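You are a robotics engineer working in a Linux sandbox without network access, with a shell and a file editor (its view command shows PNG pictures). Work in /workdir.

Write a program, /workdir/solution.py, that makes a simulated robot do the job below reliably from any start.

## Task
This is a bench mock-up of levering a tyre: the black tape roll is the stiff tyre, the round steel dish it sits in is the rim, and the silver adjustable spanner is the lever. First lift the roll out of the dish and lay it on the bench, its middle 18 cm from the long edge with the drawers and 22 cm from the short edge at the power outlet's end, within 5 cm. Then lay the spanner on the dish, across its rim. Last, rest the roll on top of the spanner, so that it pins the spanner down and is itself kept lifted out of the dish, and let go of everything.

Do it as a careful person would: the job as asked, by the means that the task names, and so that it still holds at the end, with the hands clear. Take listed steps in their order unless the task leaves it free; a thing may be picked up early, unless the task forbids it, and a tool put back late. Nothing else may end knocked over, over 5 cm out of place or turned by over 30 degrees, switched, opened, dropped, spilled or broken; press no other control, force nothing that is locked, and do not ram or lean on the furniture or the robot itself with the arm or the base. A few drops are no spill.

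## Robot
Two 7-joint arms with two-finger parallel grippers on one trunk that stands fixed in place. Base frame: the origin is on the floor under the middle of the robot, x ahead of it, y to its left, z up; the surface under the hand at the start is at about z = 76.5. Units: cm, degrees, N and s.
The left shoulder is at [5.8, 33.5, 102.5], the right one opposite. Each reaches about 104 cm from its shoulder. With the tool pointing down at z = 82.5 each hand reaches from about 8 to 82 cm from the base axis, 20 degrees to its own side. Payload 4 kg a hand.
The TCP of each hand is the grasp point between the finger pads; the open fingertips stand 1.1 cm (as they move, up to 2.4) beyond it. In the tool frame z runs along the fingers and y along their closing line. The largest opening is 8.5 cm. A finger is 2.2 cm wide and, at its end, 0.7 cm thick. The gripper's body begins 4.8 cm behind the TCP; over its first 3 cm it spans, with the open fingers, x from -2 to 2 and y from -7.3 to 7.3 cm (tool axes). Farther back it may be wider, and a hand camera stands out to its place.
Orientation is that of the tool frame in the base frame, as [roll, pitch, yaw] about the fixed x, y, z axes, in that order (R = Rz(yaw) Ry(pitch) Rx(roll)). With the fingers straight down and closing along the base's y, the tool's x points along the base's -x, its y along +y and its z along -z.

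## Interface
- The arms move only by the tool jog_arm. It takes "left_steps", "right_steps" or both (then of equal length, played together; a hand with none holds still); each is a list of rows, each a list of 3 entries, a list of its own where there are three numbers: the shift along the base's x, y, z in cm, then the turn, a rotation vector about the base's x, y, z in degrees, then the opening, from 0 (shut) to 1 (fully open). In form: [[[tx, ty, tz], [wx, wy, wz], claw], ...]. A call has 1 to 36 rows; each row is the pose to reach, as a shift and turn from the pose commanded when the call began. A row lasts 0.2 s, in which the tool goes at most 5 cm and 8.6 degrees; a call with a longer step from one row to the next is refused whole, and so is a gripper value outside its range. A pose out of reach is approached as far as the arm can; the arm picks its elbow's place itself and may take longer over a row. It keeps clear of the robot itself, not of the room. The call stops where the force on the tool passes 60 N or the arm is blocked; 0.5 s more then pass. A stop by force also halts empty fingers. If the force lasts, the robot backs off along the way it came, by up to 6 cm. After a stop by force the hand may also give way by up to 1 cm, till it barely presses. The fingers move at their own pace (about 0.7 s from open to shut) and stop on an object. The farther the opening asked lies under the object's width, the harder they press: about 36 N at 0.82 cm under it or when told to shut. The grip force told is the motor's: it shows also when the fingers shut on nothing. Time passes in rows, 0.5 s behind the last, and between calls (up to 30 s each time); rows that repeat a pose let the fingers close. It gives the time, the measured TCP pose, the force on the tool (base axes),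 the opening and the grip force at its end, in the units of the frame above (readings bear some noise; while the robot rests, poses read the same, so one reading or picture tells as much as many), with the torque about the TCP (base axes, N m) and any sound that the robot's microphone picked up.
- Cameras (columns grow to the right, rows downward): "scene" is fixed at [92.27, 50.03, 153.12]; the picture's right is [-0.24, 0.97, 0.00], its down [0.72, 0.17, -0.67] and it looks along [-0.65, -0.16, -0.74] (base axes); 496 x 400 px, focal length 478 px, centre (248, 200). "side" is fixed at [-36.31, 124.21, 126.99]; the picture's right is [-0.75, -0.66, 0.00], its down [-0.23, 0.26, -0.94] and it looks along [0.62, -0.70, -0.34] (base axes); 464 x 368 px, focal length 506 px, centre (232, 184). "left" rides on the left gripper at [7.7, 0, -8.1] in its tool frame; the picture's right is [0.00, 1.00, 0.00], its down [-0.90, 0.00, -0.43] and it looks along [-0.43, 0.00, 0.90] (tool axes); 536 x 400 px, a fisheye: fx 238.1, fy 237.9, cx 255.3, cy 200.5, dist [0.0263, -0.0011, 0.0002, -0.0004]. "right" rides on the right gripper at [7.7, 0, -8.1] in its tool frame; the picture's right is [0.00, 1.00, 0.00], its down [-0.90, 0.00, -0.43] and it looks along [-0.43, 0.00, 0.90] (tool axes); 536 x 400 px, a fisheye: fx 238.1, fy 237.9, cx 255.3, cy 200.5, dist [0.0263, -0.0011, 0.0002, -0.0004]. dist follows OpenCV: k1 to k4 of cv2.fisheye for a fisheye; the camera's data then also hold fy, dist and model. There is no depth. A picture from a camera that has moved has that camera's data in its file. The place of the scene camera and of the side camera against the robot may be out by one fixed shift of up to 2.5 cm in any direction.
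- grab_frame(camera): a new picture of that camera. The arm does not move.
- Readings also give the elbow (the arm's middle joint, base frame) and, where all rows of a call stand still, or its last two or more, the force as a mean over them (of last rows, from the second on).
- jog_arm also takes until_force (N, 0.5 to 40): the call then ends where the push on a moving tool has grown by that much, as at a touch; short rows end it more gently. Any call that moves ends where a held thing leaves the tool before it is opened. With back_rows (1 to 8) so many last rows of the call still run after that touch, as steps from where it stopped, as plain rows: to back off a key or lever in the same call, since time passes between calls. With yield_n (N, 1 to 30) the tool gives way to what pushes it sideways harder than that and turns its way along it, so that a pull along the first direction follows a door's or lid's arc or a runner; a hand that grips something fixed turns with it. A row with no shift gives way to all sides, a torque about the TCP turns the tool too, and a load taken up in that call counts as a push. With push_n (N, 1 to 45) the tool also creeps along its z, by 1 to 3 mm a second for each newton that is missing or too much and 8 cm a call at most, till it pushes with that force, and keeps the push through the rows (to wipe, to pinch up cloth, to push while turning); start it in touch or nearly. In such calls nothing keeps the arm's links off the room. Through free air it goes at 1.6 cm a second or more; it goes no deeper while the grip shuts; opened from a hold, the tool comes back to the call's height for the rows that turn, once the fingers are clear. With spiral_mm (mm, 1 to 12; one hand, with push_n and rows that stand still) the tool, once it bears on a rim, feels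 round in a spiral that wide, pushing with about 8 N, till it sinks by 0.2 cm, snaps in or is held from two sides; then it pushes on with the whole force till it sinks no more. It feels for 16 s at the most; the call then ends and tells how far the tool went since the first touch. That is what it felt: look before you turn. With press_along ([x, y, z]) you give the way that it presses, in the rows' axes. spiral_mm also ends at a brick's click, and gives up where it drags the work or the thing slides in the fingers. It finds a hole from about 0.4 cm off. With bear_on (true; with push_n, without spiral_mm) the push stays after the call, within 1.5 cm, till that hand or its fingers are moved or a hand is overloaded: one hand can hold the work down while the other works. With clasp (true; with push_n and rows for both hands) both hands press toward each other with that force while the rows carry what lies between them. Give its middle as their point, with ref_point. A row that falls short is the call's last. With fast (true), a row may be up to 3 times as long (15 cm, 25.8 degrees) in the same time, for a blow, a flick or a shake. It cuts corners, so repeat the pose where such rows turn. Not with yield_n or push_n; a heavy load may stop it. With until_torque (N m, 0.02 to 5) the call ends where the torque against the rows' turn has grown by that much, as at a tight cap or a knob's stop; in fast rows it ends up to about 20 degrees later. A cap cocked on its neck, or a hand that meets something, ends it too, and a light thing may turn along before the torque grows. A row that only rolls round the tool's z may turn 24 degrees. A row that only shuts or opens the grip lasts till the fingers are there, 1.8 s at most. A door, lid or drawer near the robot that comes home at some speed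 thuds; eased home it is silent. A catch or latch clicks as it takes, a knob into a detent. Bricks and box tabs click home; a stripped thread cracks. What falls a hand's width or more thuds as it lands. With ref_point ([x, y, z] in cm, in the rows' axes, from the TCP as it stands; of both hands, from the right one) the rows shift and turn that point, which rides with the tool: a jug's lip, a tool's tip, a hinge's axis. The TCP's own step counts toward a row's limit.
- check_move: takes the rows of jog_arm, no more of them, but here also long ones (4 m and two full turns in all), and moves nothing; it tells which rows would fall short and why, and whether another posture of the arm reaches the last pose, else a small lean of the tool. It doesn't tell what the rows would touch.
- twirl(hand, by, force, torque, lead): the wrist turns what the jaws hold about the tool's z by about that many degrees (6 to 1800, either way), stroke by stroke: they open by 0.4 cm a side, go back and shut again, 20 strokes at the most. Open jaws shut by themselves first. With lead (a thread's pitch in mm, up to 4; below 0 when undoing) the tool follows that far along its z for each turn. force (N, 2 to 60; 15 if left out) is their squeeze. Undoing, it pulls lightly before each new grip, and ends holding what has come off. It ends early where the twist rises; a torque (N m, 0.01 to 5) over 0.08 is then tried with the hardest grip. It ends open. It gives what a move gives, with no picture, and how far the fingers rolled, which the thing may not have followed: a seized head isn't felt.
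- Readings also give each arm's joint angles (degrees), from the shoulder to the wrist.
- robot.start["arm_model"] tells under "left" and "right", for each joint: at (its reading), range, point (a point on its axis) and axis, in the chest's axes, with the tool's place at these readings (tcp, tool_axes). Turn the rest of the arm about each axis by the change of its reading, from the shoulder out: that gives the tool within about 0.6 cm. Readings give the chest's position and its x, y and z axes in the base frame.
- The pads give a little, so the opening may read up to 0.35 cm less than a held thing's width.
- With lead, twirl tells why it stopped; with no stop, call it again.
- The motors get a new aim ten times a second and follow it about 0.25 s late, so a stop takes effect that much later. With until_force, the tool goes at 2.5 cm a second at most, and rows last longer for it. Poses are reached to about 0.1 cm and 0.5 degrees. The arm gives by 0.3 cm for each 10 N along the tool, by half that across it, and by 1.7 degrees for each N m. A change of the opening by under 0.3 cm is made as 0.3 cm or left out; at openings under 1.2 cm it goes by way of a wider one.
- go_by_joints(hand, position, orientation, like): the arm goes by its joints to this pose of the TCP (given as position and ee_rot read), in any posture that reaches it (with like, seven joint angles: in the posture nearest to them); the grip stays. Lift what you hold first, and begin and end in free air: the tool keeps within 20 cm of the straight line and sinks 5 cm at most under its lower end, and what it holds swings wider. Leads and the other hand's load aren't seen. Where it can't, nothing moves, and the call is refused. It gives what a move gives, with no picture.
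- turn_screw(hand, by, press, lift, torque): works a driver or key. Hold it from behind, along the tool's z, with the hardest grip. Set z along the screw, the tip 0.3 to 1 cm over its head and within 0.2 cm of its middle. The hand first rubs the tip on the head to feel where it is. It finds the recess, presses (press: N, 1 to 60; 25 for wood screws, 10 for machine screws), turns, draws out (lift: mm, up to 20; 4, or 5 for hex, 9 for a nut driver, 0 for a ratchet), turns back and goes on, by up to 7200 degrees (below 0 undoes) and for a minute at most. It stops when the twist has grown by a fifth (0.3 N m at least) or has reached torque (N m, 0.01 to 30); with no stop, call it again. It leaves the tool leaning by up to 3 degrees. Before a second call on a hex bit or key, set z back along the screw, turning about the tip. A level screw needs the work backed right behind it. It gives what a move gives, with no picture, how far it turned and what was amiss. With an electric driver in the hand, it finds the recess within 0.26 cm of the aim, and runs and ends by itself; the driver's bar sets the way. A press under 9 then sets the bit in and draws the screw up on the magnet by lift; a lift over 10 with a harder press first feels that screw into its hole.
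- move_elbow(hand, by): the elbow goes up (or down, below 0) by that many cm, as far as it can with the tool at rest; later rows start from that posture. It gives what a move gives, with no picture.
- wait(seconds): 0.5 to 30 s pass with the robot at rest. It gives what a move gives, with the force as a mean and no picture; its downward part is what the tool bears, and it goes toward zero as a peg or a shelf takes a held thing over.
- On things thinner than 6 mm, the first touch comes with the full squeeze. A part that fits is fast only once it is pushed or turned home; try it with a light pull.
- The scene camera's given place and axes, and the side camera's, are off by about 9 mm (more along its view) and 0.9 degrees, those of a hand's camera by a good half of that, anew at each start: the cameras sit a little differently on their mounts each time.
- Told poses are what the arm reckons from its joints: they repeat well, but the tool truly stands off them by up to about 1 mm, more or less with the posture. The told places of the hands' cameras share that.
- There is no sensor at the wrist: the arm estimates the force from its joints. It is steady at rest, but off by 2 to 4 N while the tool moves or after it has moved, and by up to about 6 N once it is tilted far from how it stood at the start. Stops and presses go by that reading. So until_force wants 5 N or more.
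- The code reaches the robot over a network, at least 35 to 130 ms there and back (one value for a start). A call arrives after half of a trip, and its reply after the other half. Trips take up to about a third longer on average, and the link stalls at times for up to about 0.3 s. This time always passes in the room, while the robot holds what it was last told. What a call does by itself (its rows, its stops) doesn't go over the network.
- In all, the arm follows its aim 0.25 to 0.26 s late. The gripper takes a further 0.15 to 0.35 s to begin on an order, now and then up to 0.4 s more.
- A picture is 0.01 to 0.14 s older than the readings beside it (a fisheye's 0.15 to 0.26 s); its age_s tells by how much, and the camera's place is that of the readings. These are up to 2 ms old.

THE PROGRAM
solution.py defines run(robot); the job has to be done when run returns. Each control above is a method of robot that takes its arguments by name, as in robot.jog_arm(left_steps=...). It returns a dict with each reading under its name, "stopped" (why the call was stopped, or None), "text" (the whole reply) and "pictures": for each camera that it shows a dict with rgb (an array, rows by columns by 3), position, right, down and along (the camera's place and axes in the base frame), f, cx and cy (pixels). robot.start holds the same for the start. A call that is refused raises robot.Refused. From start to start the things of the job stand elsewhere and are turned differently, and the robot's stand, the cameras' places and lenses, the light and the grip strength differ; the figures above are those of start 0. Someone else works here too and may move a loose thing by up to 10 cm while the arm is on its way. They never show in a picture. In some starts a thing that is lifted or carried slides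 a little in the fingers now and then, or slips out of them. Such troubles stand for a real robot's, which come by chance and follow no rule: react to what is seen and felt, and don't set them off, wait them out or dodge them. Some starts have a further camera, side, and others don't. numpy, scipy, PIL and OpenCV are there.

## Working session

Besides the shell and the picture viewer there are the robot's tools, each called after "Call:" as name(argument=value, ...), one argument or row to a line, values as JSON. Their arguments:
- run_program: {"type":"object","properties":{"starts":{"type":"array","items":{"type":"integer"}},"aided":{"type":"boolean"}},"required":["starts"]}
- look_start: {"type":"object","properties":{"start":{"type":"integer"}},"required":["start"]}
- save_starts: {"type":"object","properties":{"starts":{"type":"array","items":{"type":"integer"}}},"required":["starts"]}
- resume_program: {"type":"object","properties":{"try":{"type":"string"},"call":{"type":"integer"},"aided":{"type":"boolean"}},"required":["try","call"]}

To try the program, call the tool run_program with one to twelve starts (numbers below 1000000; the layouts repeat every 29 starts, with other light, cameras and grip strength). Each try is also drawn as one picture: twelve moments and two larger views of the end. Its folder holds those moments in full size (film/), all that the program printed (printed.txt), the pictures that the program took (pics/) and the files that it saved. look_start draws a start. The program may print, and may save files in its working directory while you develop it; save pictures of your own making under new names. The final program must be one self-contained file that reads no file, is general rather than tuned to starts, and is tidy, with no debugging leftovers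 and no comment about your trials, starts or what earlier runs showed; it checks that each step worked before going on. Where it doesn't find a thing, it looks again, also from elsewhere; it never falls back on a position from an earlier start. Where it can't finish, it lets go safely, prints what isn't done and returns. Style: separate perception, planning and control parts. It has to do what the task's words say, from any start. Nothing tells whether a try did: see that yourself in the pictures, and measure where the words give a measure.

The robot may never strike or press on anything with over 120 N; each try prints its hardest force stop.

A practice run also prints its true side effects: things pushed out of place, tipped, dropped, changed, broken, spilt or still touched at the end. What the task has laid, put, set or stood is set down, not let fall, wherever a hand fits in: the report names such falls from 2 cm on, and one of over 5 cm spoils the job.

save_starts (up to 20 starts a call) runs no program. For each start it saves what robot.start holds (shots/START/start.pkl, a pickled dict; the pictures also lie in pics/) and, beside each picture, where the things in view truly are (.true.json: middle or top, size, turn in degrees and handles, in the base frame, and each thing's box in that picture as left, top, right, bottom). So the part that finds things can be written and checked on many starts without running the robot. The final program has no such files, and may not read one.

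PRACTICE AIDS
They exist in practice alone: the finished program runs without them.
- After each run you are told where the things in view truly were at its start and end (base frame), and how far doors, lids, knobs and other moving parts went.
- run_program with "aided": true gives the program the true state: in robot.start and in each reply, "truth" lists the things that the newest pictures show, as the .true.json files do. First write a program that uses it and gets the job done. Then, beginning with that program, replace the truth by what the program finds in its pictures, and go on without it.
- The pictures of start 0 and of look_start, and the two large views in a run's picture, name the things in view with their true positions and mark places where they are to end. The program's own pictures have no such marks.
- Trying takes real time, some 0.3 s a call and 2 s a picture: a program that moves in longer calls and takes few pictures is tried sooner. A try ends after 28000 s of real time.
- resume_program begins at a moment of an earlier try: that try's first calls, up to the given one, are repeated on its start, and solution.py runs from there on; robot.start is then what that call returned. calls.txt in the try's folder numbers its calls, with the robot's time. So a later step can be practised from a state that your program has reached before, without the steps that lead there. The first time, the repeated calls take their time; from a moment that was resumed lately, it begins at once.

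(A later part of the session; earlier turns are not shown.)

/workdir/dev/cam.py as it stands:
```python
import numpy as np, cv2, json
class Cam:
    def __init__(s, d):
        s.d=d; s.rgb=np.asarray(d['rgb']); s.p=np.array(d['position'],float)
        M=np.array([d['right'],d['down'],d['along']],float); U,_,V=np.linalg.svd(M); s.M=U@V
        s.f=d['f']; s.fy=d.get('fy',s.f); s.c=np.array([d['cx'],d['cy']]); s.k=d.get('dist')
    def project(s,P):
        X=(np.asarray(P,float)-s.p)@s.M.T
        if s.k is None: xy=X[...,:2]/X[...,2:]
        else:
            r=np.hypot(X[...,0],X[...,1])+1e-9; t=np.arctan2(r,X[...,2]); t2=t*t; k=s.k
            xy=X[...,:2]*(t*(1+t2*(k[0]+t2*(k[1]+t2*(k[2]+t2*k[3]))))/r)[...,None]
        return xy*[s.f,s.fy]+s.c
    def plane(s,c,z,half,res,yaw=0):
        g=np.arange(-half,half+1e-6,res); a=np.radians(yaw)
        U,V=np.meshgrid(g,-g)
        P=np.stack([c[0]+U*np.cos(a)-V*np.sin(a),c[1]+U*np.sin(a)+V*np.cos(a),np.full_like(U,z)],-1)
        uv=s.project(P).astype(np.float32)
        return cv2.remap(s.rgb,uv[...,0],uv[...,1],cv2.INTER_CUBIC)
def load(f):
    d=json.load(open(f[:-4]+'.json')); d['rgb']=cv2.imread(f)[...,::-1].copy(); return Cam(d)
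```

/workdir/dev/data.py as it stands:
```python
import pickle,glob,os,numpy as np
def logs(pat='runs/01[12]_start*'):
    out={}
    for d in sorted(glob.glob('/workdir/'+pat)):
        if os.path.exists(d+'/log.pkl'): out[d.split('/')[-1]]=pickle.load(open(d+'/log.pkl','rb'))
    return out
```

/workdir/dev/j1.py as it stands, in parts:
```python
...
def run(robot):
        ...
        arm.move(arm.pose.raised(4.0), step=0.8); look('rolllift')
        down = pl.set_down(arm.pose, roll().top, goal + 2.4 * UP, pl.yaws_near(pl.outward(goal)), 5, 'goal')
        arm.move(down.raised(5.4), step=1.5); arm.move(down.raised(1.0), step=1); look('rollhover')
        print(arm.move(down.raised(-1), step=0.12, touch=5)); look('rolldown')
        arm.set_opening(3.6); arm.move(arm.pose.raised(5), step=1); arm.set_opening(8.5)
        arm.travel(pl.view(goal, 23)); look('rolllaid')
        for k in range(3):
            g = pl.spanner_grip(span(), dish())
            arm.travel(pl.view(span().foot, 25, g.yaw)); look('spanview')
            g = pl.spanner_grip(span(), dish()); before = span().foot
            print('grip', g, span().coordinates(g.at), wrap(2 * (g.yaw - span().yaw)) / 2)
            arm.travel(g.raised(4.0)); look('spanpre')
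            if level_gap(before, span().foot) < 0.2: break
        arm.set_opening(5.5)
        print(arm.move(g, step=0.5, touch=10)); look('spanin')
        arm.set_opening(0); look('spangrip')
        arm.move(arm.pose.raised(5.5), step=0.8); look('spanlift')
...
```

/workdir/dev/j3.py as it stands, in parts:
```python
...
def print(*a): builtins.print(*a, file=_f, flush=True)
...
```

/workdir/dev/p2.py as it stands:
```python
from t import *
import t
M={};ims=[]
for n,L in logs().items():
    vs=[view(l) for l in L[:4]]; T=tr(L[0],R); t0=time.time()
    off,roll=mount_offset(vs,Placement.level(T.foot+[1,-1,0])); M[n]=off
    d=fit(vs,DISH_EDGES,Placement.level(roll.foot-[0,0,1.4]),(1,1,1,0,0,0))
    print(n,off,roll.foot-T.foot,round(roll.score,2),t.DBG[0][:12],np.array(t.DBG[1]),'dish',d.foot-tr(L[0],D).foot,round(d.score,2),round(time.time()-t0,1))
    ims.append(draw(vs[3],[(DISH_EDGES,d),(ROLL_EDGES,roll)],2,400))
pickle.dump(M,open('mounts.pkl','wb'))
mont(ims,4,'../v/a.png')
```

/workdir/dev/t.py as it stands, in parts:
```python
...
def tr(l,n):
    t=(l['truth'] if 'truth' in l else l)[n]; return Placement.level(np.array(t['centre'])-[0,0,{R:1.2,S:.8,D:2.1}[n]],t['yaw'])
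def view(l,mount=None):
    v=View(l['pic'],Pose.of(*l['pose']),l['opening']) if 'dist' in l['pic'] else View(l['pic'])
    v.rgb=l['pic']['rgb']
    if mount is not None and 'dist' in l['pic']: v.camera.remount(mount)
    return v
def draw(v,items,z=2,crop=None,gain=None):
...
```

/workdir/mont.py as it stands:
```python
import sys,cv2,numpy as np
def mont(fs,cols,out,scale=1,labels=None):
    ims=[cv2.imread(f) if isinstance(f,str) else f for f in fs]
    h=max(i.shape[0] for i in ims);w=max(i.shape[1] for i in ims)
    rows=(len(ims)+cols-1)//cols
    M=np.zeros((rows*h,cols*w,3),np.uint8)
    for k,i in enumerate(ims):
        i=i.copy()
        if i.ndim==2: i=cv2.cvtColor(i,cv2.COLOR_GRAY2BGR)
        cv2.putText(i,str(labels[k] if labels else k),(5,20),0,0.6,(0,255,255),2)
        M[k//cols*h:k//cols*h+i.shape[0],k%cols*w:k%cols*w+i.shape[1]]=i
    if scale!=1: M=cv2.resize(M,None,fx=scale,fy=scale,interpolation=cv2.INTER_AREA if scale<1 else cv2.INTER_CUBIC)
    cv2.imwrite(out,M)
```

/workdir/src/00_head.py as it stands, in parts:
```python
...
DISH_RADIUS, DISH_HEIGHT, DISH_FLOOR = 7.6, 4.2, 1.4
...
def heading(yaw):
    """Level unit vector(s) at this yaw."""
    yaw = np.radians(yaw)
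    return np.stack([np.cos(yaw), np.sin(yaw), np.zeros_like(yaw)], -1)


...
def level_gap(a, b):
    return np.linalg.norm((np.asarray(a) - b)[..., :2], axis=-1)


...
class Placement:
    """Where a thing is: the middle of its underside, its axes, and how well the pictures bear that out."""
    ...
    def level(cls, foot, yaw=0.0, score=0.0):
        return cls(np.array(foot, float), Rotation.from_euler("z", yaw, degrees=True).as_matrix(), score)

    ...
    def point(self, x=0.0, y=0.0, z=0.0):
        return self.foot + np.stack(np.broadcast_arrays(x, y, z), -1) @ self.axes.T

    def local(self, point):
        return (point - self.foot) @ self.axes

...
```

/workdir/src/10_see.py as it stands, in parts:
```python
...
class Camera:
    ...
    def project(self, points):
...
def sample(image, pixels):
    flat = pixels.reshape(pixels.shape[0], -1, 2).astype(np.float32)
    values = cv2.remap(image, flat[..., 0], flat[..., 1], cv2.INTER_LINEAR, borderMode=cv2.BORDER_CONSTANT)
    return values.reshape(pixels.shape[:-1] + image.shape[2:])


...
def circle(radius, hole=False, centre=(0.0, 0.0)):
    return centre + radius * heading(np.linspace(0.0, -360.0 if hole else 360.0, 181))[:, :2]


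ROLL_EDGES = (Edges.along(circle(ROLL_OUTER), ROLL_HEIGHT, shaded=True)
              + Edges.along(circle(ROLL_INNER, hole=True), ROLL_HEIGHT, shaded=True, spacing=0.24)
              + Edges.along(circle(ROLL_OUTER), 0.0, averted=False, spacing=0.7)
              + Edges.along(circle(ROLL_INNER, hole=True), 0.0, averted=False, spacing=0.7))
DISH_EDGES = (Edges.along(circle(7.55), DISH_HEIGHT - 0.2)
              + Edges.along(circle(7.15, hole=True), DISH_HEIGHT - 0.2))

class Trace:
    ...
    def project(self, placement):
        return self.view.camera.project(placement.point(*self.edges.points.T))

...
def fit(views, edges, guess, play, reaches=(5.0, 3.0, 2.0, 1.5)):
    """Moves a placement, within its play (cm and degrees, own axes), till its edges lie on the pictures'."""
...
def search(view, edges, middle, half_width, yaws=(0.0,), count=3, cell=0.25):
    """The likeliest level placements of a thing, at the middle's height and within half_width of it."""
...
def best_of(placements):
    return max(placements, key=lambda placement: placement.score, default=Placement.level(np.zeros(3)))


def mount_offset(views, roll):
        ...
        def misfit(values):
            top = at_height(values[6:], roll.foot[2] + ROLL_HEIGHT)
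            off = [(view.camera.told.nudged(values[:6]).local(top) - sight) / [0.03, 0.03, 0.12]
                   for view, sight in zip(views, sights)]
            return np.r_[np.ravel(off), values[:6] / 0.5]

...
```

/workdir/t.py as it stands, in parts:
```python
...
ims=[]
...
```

View /workdir/v/a.png

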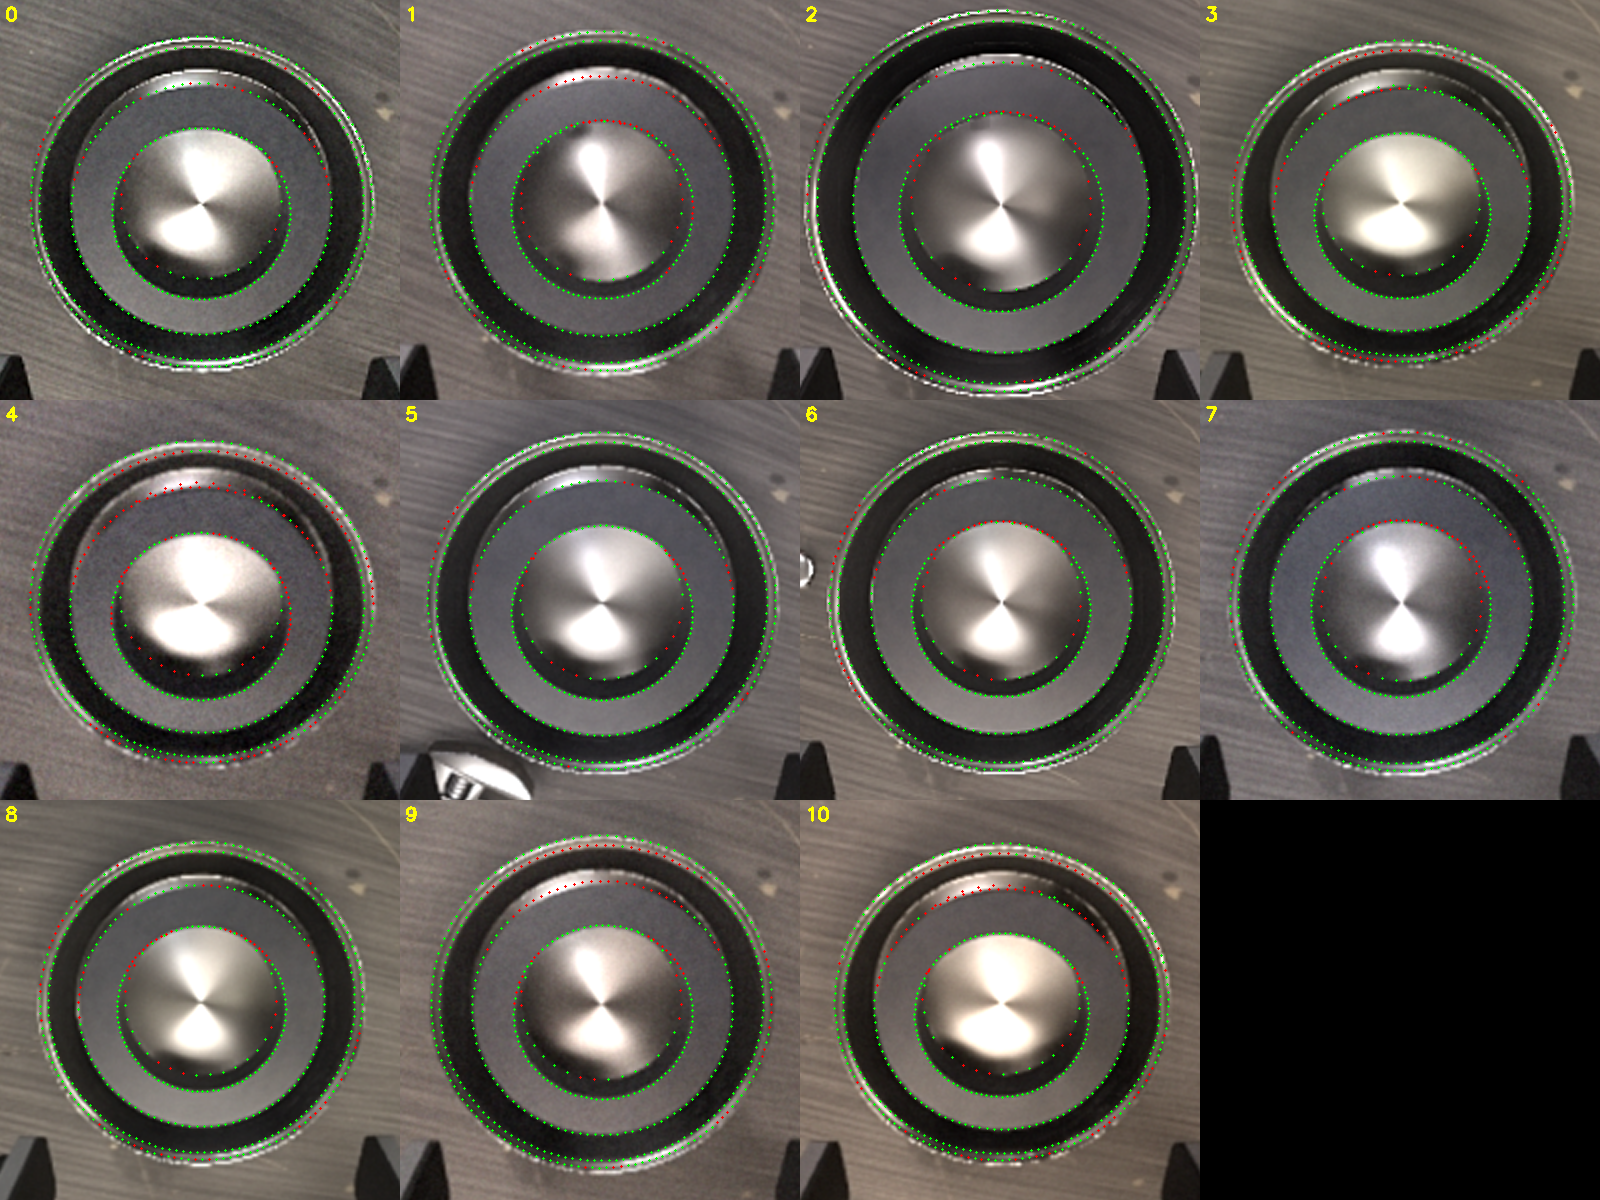

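```bash
cd /workdir/dev && cat >> t.py <<'E'
def plot(x,ys,marks=(),w=600,h=300,ymax=None,ymin=0):
    im=np.full((h,w,3),255,np.uint8); ymax=ymax or max(np.max(y) for y in ys)*1.05
    X=lambda x:((np.asarray(x)-x0)/(x1-x0)*w).astype(int); x0,x1=x[0],x[-1]
    for m in marks: cv2.line(im,(int(X(m)),0),(int(X(m)),h),(160,160,160),1)
    for y,c in zip(ys,[(0,0,255),(0,160,0),(255,0,0),(0,0,0),(255,0,255)]):
        cv2.polylines(im,[np.stack([X(x),(h-(y-ymin)/(ymax-ymin)*h).astype(int)],1).astype(np.int32)],False,c,1)
    cv2.rectangle(im,(0,0),(w-1,h-1),(0,0,0)); return im
E
cat > p3.py <<'E'
from t import *
M=pickle.load(open('mounts.pkl','rb')); LL=logs(); ims=[]
for k,n in enumerate(['012_start43','012_start24','012_start9']):
    L=LL[n]
    for j,tag in enumerate(['cal0','cal1','rolllaid']):
        l=[l for l in L if l['tag']==tag][0]; v=view(l,M[n]); T=tr(l,R)
        p=fit([v],ROLL_EDGES,T,(1,1,0,0,0,0))
        r=np.arange(2,8.5,.02); a=heading(np.arange(0,360,2))
        P=p.point(z=2.4)+r[:,None,None]*a[None]
        g=sample(v.rgb.astype(np.float32),v.camera.project(P))
        ims.append(plot(r,list(np.median(g,1).T),(3.8,5.6,7.15,7.55),ymax=130)); print(n,tag,p.foot-T.foot,v.faint,p.score)
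mont(ims,3,'../v/a.png')
E
python3 p3.py
```

```text
012_start43 cal0 [ 0.02 -0.    0.  ] 3.2274947 0.7168424612633687
012_start43 cal1 [0.03 0.01 0.  ] 3.3602333 0.8925906850983306
012_start43 rolllaid [0.03 0.06 0.  ] 2.8280332 0.7430721028875723
012_start24 cal0 [-0.17 -0.09  0.  ] 2.5657656 0.5706999745161855
012_start24 cal1 [-0.01 -0.07  0.  ] 2.4549618 0.6354281583767888
012_start24 rolllaid [-0.04 -0.18  0.  ] 2.2169673 0.3468085341786499
012_start9 cal0 [-0.19 -0.22  0.  ] 1.9447052 0.5877170051057152
012_start9 cal1 [-0.16 -0.15  0.  ] 1.9770674 0.8696354995411641
012_start9 rolllaid [-0.2  -0.02  0.  ] 1.7150728 0.46702986620075787
```

View /workdir/v/a.png

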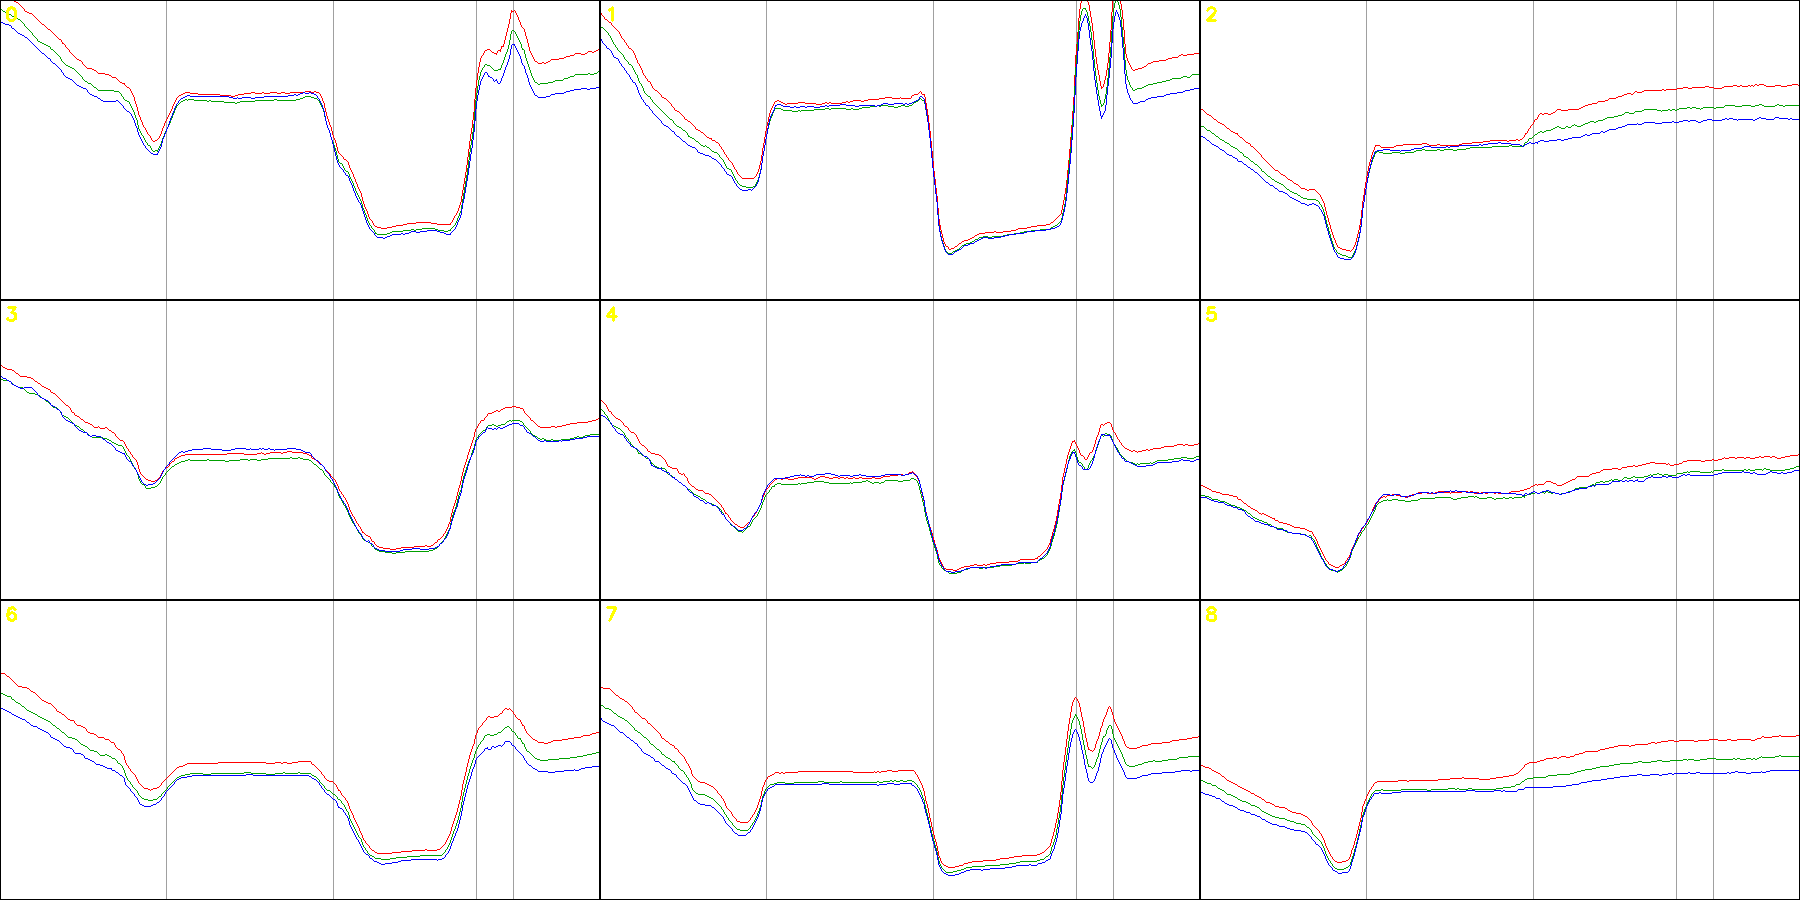

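```bash
cd /workdir && python3 - <<'E'
s=open('src/10_see.py').read()
s=s.replace("circle(7.55)","circle(7.68)").replace("circle(7.15, hole=True), DISH_HEIGHT - 0.2)","circle(7.07, hole=True), DISH_HEIGHT - 0.2)")
s=s.replace("- sight) / [0.03, 0.03, 0.12]","- sight) / [0.03, 0.03, 0.1 * (sight[2] / 20.0) ** 6]")
open('src/10_see.py','w').write(s)
E
cd dev && python3 p2.py && cat > p4.py <<'E'
from t import *
M=pickle.load(open('mounts.pkl','rb')); LL=logs(); ims=[];lab=[]
res={}
for n,L in LL.items():
    for i,l in enumerate(L):
        tag=l['tag']
        if 'dist' not in l['pic']: continue
        v=view(l,M[n]); T=tr(l,R); tag+='_dish' if abs(T.foot[2]-77.9)<.1 else ''
        if l['tag'] in ('rollview','rollpre','rolllaid','stacked'):
            c=search(v,ROLL_EDGES,T.foot+[1,1,0],12); p=best_of(fit([v],ROLL_EDGES,x,(1,1,0,0,0,0)) for x in c)
            q=fit([v],ROLL_EDGES,p,(1,1,1,5,5,0))
        elif l['tag'] in ('rolllift','rollhover','stackhover'):
            p=fit([v],ROLL_EDGES,Placement.level(T.foot+[.3,.3,0]),(1,1,0,0,0,0),(12,8,5,3,2)); q=fit([v],ROLL_EDGES,p,(1,1,.3,5,5,0)); c=[p]
        else: continue
        res.setdefault(tag,[]).append(np.r_[(p.foot-T.foot)[:2],p.score,c[0].score,q.foot-T.foot,q.lean,q.score])
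        if p.score<.5 or level_gap(p.foot,T.foot)>.3: ims.append(draw(v,[(ROLL_EDGES,p)],1.5,400)); lab.append(n[9:]+tag)
for k,r in res.items():
    r=np.array(r); print(k,len(r)); print(r)
mont(ims,4,'../v/a.png',1,lab)
E
python3 p4.py
```

```text
011_start3 [-0.1  -0.12  0.17 -0.11  0.19  0.03] [-0.25 -0.05  0.  ] 0.62 [ 0.13  0.08  0.53 -0.17 -0.43 -0.12 -0.4  -0.14  0.64  0.43  0.47 -0.51] [0.63 0.84 0.85 0.82] dish [-0.27 -0.07 -0.1 ] 0.76 1.5
012_start12 [-0.27 -0.22  0.41  0.18 -0.11 -0.01] [-0.02  0.    0.  ] 0.5 [-0.01 -0.07  0.65 -0.25 -0.09  0.38 -0.16  0.11  0.34  0.39  0.02 -0.62] [0.6  0.88 0.86 0.72] dish [-0.03 -0.   -0.15] 0.73 1.3
012_start17 [-0.01 -0.15 -0.19 -0.44  0.39  0.04] [-0.01  0.09  0.  ] 0.75 [ 0.25  0.11  0.13 -0.32  0.21  0.44 -0.01  0.37  0.13  0.08 -0.71 -0.26] [0.73 0.87 0.86 0.74] dish [-0.01  0.08 -0.08] 0.8 1.2
012_start20 [-0.62  0.22 -0.05 -0.36  0.17  0.01] [-0.04 -0.17  0.  ] 0.72 [ 0.23  0.16  0.06 -0.04  0.24  0.13  0.12  0.1   0.26 -0.38 -0.48 -0.43] [0.71 0.88 0.81 0.81] dish [-0.04 -0.18 -0.12] 0.8 1.2
012_start24 [ 0.11 -0.48  0.2  -0.72  0.72  0.07] [-0.05 -0.05  0.  ] 0.48 [ 0.39  0.51  0.74 -0.32 -0.14  0.07 -0.24  0.19  0.38  0.19 -0.62 -0.45] [0.58 0.79 0.8  0.77] dish [-0.07 -0.05 -0.2 ] 0.72 1.2
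012_start37 [-0.26  0.04  0.5  -0.28 -0.12 -0.02] [-0.07  0.02  0.  ] 0.72 [-0.02  0.15  0.07  0.31 -0.04  0.39  0.14 -0.33  0.07 -0.47  0.22 -0.29] [0.71 0.89 0.88 0.81] dish [-0.08  0.02 -0.1 ] 0.79 1.2
012_start43 [ 0.23  0.09  0.33  0.36 -0.06 -0.01] [0.03 0.   0.  ] 0.71 [-0.08 -0.23  0.05  0.18  0.21  0.03  0.31 -0.03  0.61 -0.39  0.06 -0.54] [0.73 0.89 0.89 0.75] dish [ 0.02 -0.01 -0.09] 0.82 1.2
012_start52 [0.28 0.51 0.4  0.14 0.28 0.04] [-0.12 -0.09  0.  ] 0.61 [ 0.1  -0.19  0.15 -0.15 -0.25  0.34 -0.29  0.05  0.2   0.37  0.45 -0.4 ] [0.61 0.86 0.82 0.71] dish [-0.13 -0.09 -0.14] 0.79 1.2
012_start57 [-0.37  0.04 -0.87 -0.36  0.43  0.04] [-0.07  0.16  0.  ] 0.66 [ 0.32  0.22  0.05 -0.33 -0.07  0.1  -0.24  0.2  -0.03  0.2  -0.34 -0.59] [0.67 0.83 0.84 0.76] dish [-0.08  0.16 -0.18] 0.81 1.4
012_start7 [-0.98  0.54  0.22 -0.12  0.58  0.05] [-0.03 -0.11  0.  ] 0.54 [ 0.53 -0.05  0.65 -0.11 -0.12  0.14 -0.22 -0.07  0.45 -0.32  0.3  -0.58] [0.61 0.83 0.86 0.81] dish [-0.05 -0.12 -0.15] 0.73 1.4
012_start9 [-0.38  0.26 -0.33 -0.17  0.15  0.  ] [-0.12 -0.14  0.  ] 0.5 [ 0.16  0.05  0.58 -0.02  0.32 -0.02  0.21  0.15  0.2  -0.4  -0.49 -0.4 ] [0.58 0.89 0.87 0.78] dish [-0.14 -0.15 -0.17] 0.77 1.3
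rollview_dish 11
[[-0.32 -0.12  0.86  0.75 -0.31 -0.12 -0.    0.5   0.86]
 [-0.02  0.01  0.88  0.79 -0.01  0.01  0.06  0.41  0.88]
 [-0.01  0.1   0.87  0.78 -0.    0.1   0.04  0.34  0.88]
 [-0.06 -0.19  0.85  0.75 -0.05 -0.18  0.    0.63  0.85]
 [-0.06 -0.05  0.8   0.75 -0.06 -0.05  0.02  0.62  0.79]
 [-0.08  0.02  0.88  0.8  -0.07  0.03  0.02  0.74  0.88]
 [ 0.06  0.04  0.9   0.81  0.06  0.04 -0.03  0.16  0.89]
 [-0.13 -0.08  0.87  0.78 -0.13 -0.08  0.02  0.2   0.87]
 [-0.07  0.16  0.86  0.77 -0.08  0.16 -0.02  0.23  0.85]
 [-0.03 -0.06  0.88  0.76 -0.03 -0.04  0.04  0.48  0.87]
 [-0.17 -0.13  0.9   0.77 -0.18 -0.13 -0.03  0.45  0.9 ]]
rollpre_dish 11
[[-0.26  0.01  0.78  0.47 -0.25  0.    0.03  0.71  0.79]
 [-0.02  0.07  0.73  0.46 -0.03  0.07  0.04  0.87  0.74]
 [ 0.03  0.1   0.76  0.42  0.04  0.1  -0.01  0.29  0.75]
 [-0.08 -0.19  0.76  0.5  -0.09 -0.19 -0.    0.28  0.77]
 [-0.11 -0.05  0.74  0.49 -0.13  0.01 -0.12  0.45  0.77]
 [-0.1   0.01  0.8   0.46 -0.11  0.02 -0.03  0.15  0.8 ]
 [-0.    0.04  0.77  0.48  0.    0.04  0.02  0.12  0.78]
 [-0.13 -0.1   0.7   0.41 -0.13 -0.08 -0.05  0.62  0.71]
 [-0.11  0.18  0.7   0.44 -0.11  0.21 -0.07  0.41  0.7 ]
 [-0.01 -0.1   0.7   0.5  -0.02 -0.04 -0.12  0.72  0.79]
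 [-0.17 -0.13  0.79  0.53 -0.22 -0.12 -0.08  0.7   0.82]]
rolllift 19
[[-0.31 -0.07  0.68  0.68 -0.29 -0.05  0.03  0.85  0.7 ]
 [-0.32  0.03  0.74  0.74 -0.3   0.04 -0.06  0.52  0.76]
 [ 0.06  0.09  0.72  0.72  0.06  0.05 -0.07  0.57  0.73]
 [ 0.13 -0.04  0.78  0.78  0.13 -0.02 -0.03  0.38  0.78]
 [ 0.09  0.14  0.7   0.7   0.09  0.14 -0.    0.2   0.7 ]
 [-0.08 -0.21  0.67  0.67 -0.1  -0.19 -0.03  0.51  0.66]
 [-0.1  -0.17  0.71  0.71 -0.1  -0.13 -0.07  0.08  0.71]
 [-0.07 -0.1   0.63  0.63 -0.08  0.   -0.11  0.39  0.7 ]
 [-0.05  0.03  0.69  0.69 -0.06  0.03  0.    0.25  0.69]
 [-0.01  0.06  0.71  0.71 -0.01  0.06  0.02  0.63  0.72]
 [ 0.07  0.05  0.77  0.77  0.08  0.06 -0.04  0.18  0.77]
 [-0.12 -0.14  0.7   0.7  -0.11 -0.1  -0.04  0.39  0.7 ]
 [-0.06 -0.16  0.67  0.67 -0.08 -0.18 -0.06  0.79  0.68]
 [-0.07  0.08  0.66  0.66 -0.04  0.11 -0.07  0.38  0.66]
 [-0.07  0.13  0.75  0.75 -0.04  0.15 -0.07  0.25  0.75]
 [ 0.05 -0.02  0.61  0.61  0.06  0.04 -0.09  0.63  0.68]
 [ 0.06 -0.03  0.63  0.63  0.07 -0.01 -0.1   0.53  0.72]
 [-0.11 -0.11  0.69  0.69 -0.15 -0.09 -0.07  0.41  0.69]
 [-0.12 -0.03  0.82  0.82 -0.13 -0.03  0.    0.39  0.82]]
rollhover 11
[[-0.35  0.01  0.64  0.64 -0.29  0.03  0.1   0.5   0.74]
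 [-0.05 -0.01  0.5   0.5   0.08 -0.06  0.03  3.05  0.71]
 [-0.04  0.15  0.48  0.48  0.04  0.    0.02  3.61  0.71]
 [-0.13 -0.11  0.74  0.74 -0.13 -0.11  0.01  0.37  0.73]
 [-0.09 -0.14  0.59  0.59 -0.05 -0.03 -0.13  0.58  0.72]
 [-0.05 -0.03  0.77  0.77 -0.06 -0.02  0.03  0.42  0.78]
 [-0.02  0.11  0.74  0.74 -0.05  0.11 -0.03  0.93  0.75]
 [-0.15 -0.16  0.7   0.7  -0.11 -0.14 -0.07  0.21  0.72]
 [-0.14  0.18  0.75  0.75 -0.12  0.2  -0.06  0.65  0.75]
 [ 0.09 -0.06  0.67  0.67  0.09 -0.03 -0.05  0.89  0.72]
 [-0.07 -0.1   0.68  0.68 -0.09 -0.02 -0.12  0.52  0.74]]
rolllaid 11
[[-0.43 -0.12  0.7   0.56 -0.43 -0.13 -0.05  0.42  0.69]
 [-0.03 -0.08  0.74  0.58 -0.05 -0.09 -0.15  1.14  0.74]
 [-0.02  0.05  0.73  0.58 -0.02  0.05 -0.06  0.24  0.73]
 [-0.06 -0.17  0.68  0.57 -0.07 -0.18 -0.13  0.25  0.68]
 [-0.1  -0.1   0.56  0.51 -0.08 -0.07 -0.3   0.6   0.64]
 [ 0.01  0.01  0.74  0.58  0.01  0.01 -0.08  0.13  0.74]
 [ 0.04  0.06  0.74  0.6   0.03  0.06 -0.1   0.21  0.74]
 [-0.1  -0.1   0.71  0.55 -0.1  -0.11 -0.14  0.17  0.71]
 [-0.14  0.12  0.71  0.54 -0.15  0.12 -0.17  0.57  0.71]
 [-0.06 -0.06  0.72  0.57 -0.07 -0.08 -0.15  1.04  0.73]
 [-0.12 -0.01  0.73  0.61 -0.12 -0.02 -0.2   0.83  0.73]]
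rollview 8
[[-0.45 -0.09  0.71  0.56 -0.46 -0.1  -0.06  0.48  0.71]
 [-0.02 -0.09  0.72  0.59 -0.04 -0.09 -0.16  1.38  0.71]
 [-0.06 -0.17  0.7   0.6  -0.07 -0.18 -0.12  0.34  0.7 ]
 [ 0.03  0.05  0.73  0.6   0.02  0.06 -0.09  0.37  0.73]
 [-0.11 -0.1   0.71  0.56 -0.11 -0.1  -0.14  0.43  0.71]
 [-0.12  0.13  0.71  0.55 -0.13  0.13 -0.17  0.51  0.71]
 [-0.04 -0.06  0.73  0.57 -0.07 -0.08 -0.12  1.16  0.73]
 [-0.08 -0.01  0.74  0.6  -0.1  -0.01 -0.16  0.84  0.74]]
rollpre 8
[[-0.34 -0.02  0.81  0.46 -0.34 -0.02 -0.07  0.53  0.81]
 [ 0.05 -0.1   0.8   0.48  0.05 -0.06 -0.13  0.49  0.8 ]
 [-0.11 -0.17  0.78  0.45 -0.12 -0.16 -0.04  0.12  0.78]
 [ 0.08  0.05  0.81  0.37  0.08  0.06 -0.05  0.23  0.82]
 [-0.08 -0.13  0.64  0.36 -0.11 -0.13 -0.05  0.32  0.64]
 [-0.12  0.16  0.77  0.39 -0.11  0.18 -0.13  0.13  0.77]
 [-0.02 -0.03  0.76  0.53 -0.02 -0.01 -0.12  0.45  0.79]
 [-0.09  0.01  0.8   0.45 -0.12 -0.   -0.02  0.49  0.81]]
stackhover 8
[[-0.27 -0.06  0.63  0.63 -0.23 -0.01 -0.11  0.8   0.71]
 [ 0.12 -0.06  0.62  0.62  0.14  0.01 -0.1   0.35  0.71]
 [-0.06 -0.27  0.65  0.65 -0.1  -0.24 -0.06  0.56  0.66]
 [ 0.02  0.07  0.7   0.7   0.02  0.09 -0.03  0.29  0.7 ]
 [-0.05 -0.19  0.66  0.66 -0.06 -0.2  -0.02  0.6   0.65]
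 [-0.06  0.16  0.64  0.64 -0.05  0.18 -0.05  0.38  0.64]
 [ 0.03 -0.15  0.5   0.5   0.05 -0.03 -0.16  0.32  0.65]
 [-0.14 -0.13  0.69  0.69 -0.16 -0.14 -0.    0.7   0.71]]
stacked 8
[[-0.36 -0.17  0.76  0.57 -0.43 -0.17 -0.02  3.18  0.77]
 [-0.04 -0.04  0.71  0.65 -0.09 -0.05 -0.07  2.58  0.73]
 [-0.06 -0.17  0.82  0.55 -0.01 -0.17 -0.07  2.46  0.82]
 [ 0.02  0.02  0.75  0.62  0.06  0.02 -0.09  2.8   0.76]
 [-0.11 -0.15  0.74  0.53 -0.07 -0.16 -0.04  1.94  0.74]
 [-0.09  0.11  0.76  0.54 -0.14  0.13 -0.07  2.29  0.76]
 [-0.05 -0.06  0.71  0.66 -0.09 -0.05 -0.07  2.1   0.72]
 [-0.17 -0.11  0.79  0.52 -0.15 -0.1  -0.1   1.63  0.79]]
```

View /workdir/v/a.png

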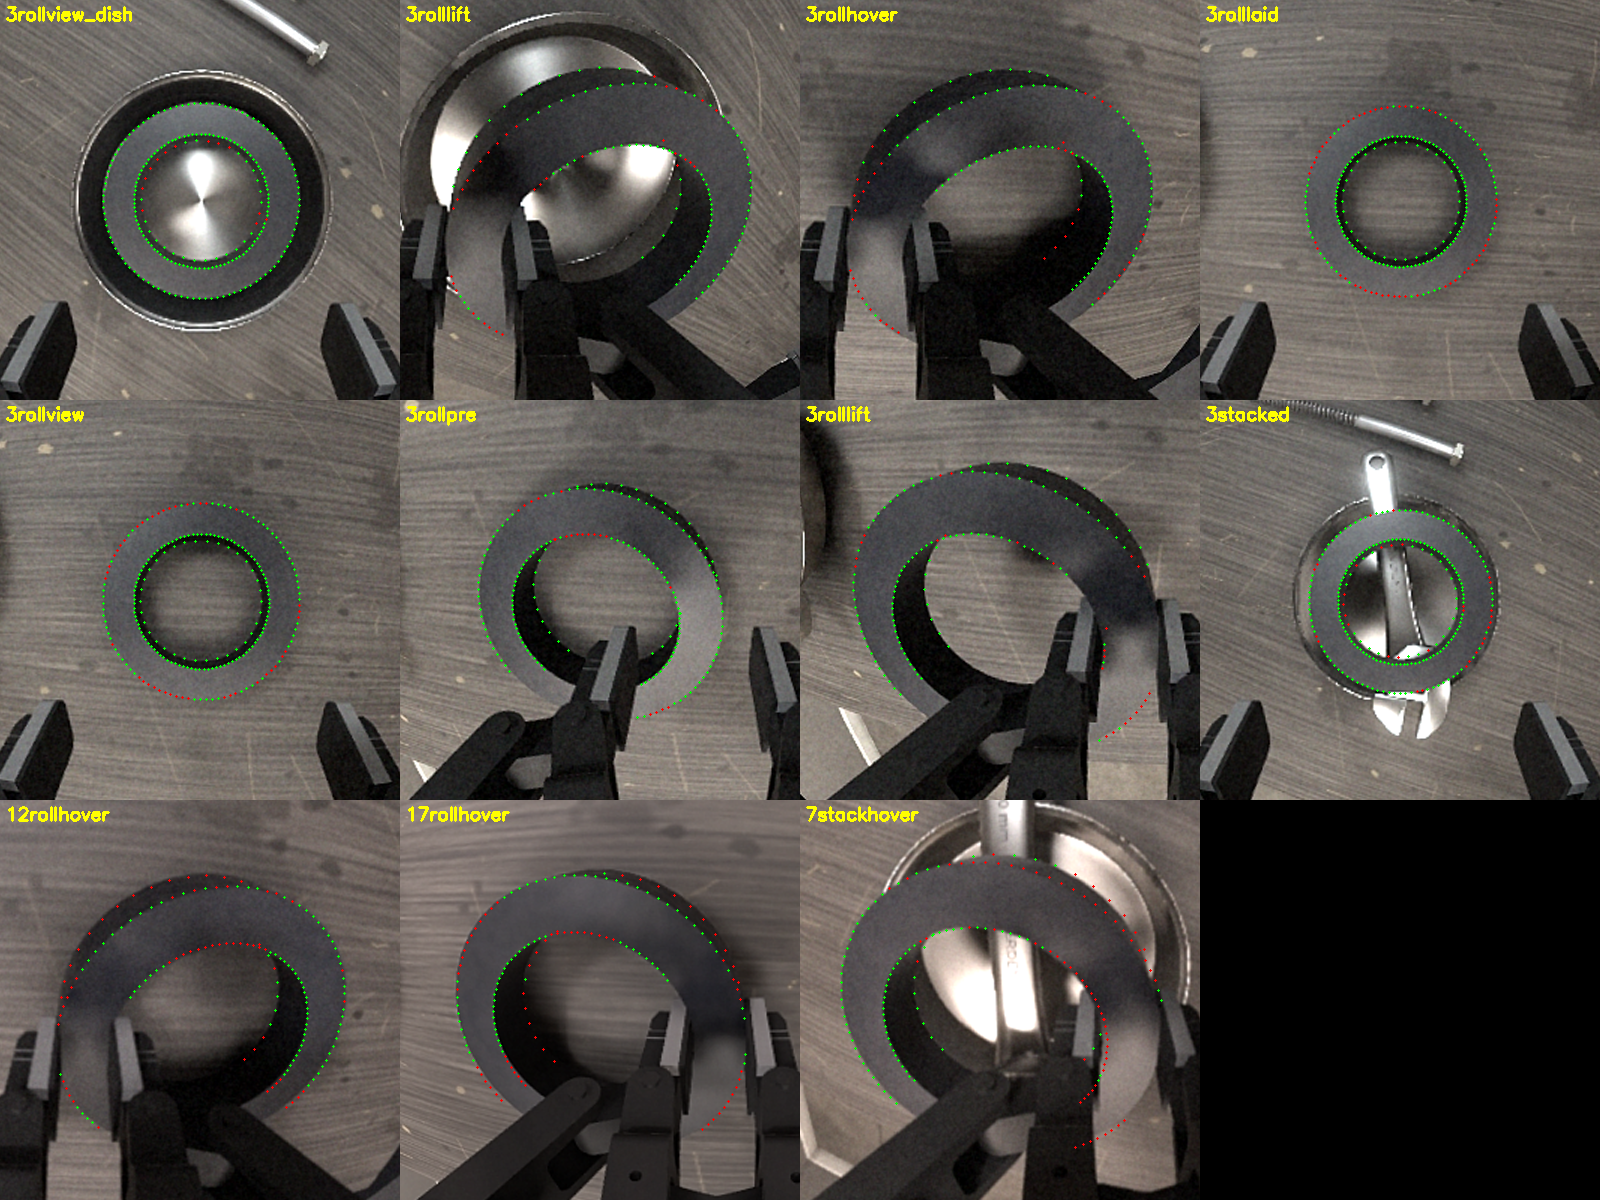

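```bash
cd /workdir/dev && cat > p5.py <<'E'
from t import *
M=pickle.load(open('mounts.pkl','rb')); LL=logs(); ims=[];lab=[]
for n in ['012_start9','012_start20','012_start37','012_start12']:
    L=LL[n]; v0=view(L[1],M[n]); T=tr(L[1],R); bias=fit([v0],ROLL_EDGES,T,(1,1,0,0,0,0)).foot-T.foot
    l=[l for l in L if l['tag']=='spanview'][-1]; v=view(l,M[n]); T=tr(l,S); T=replace(T,foot=T.foot+bias)
    k=64; X=np.arange(-12,12,1/k); Y=np.arange(3.6,-3.6,-1/k)
    z=np.interp(X,[2,4],[.6,1.0])
    P=T.point(X[None,:],Y[:,None],z[None,:]); uv=v.camera.project(P).astype(np.float32)
    im=cv2.remap(v.rgb,uv[...,0],uv[...,1],cv2.INTER_CUBIC)[...,::-1].copy()
    for x in range(-12,12):
        for y in range(-3,4): cv2.circle(im,(int((x+12)*k),int((3.6-y)*k)),2,(0,255,255) if x%5 and y else (0,0,255),-1)
    ims.append(im); lab.append(n+str(T.local(v.camera.place.foot)))
mont(ims,1,'../v/a.png',1,lab)
E
python3 p5.py
```

```text
(no output)
```

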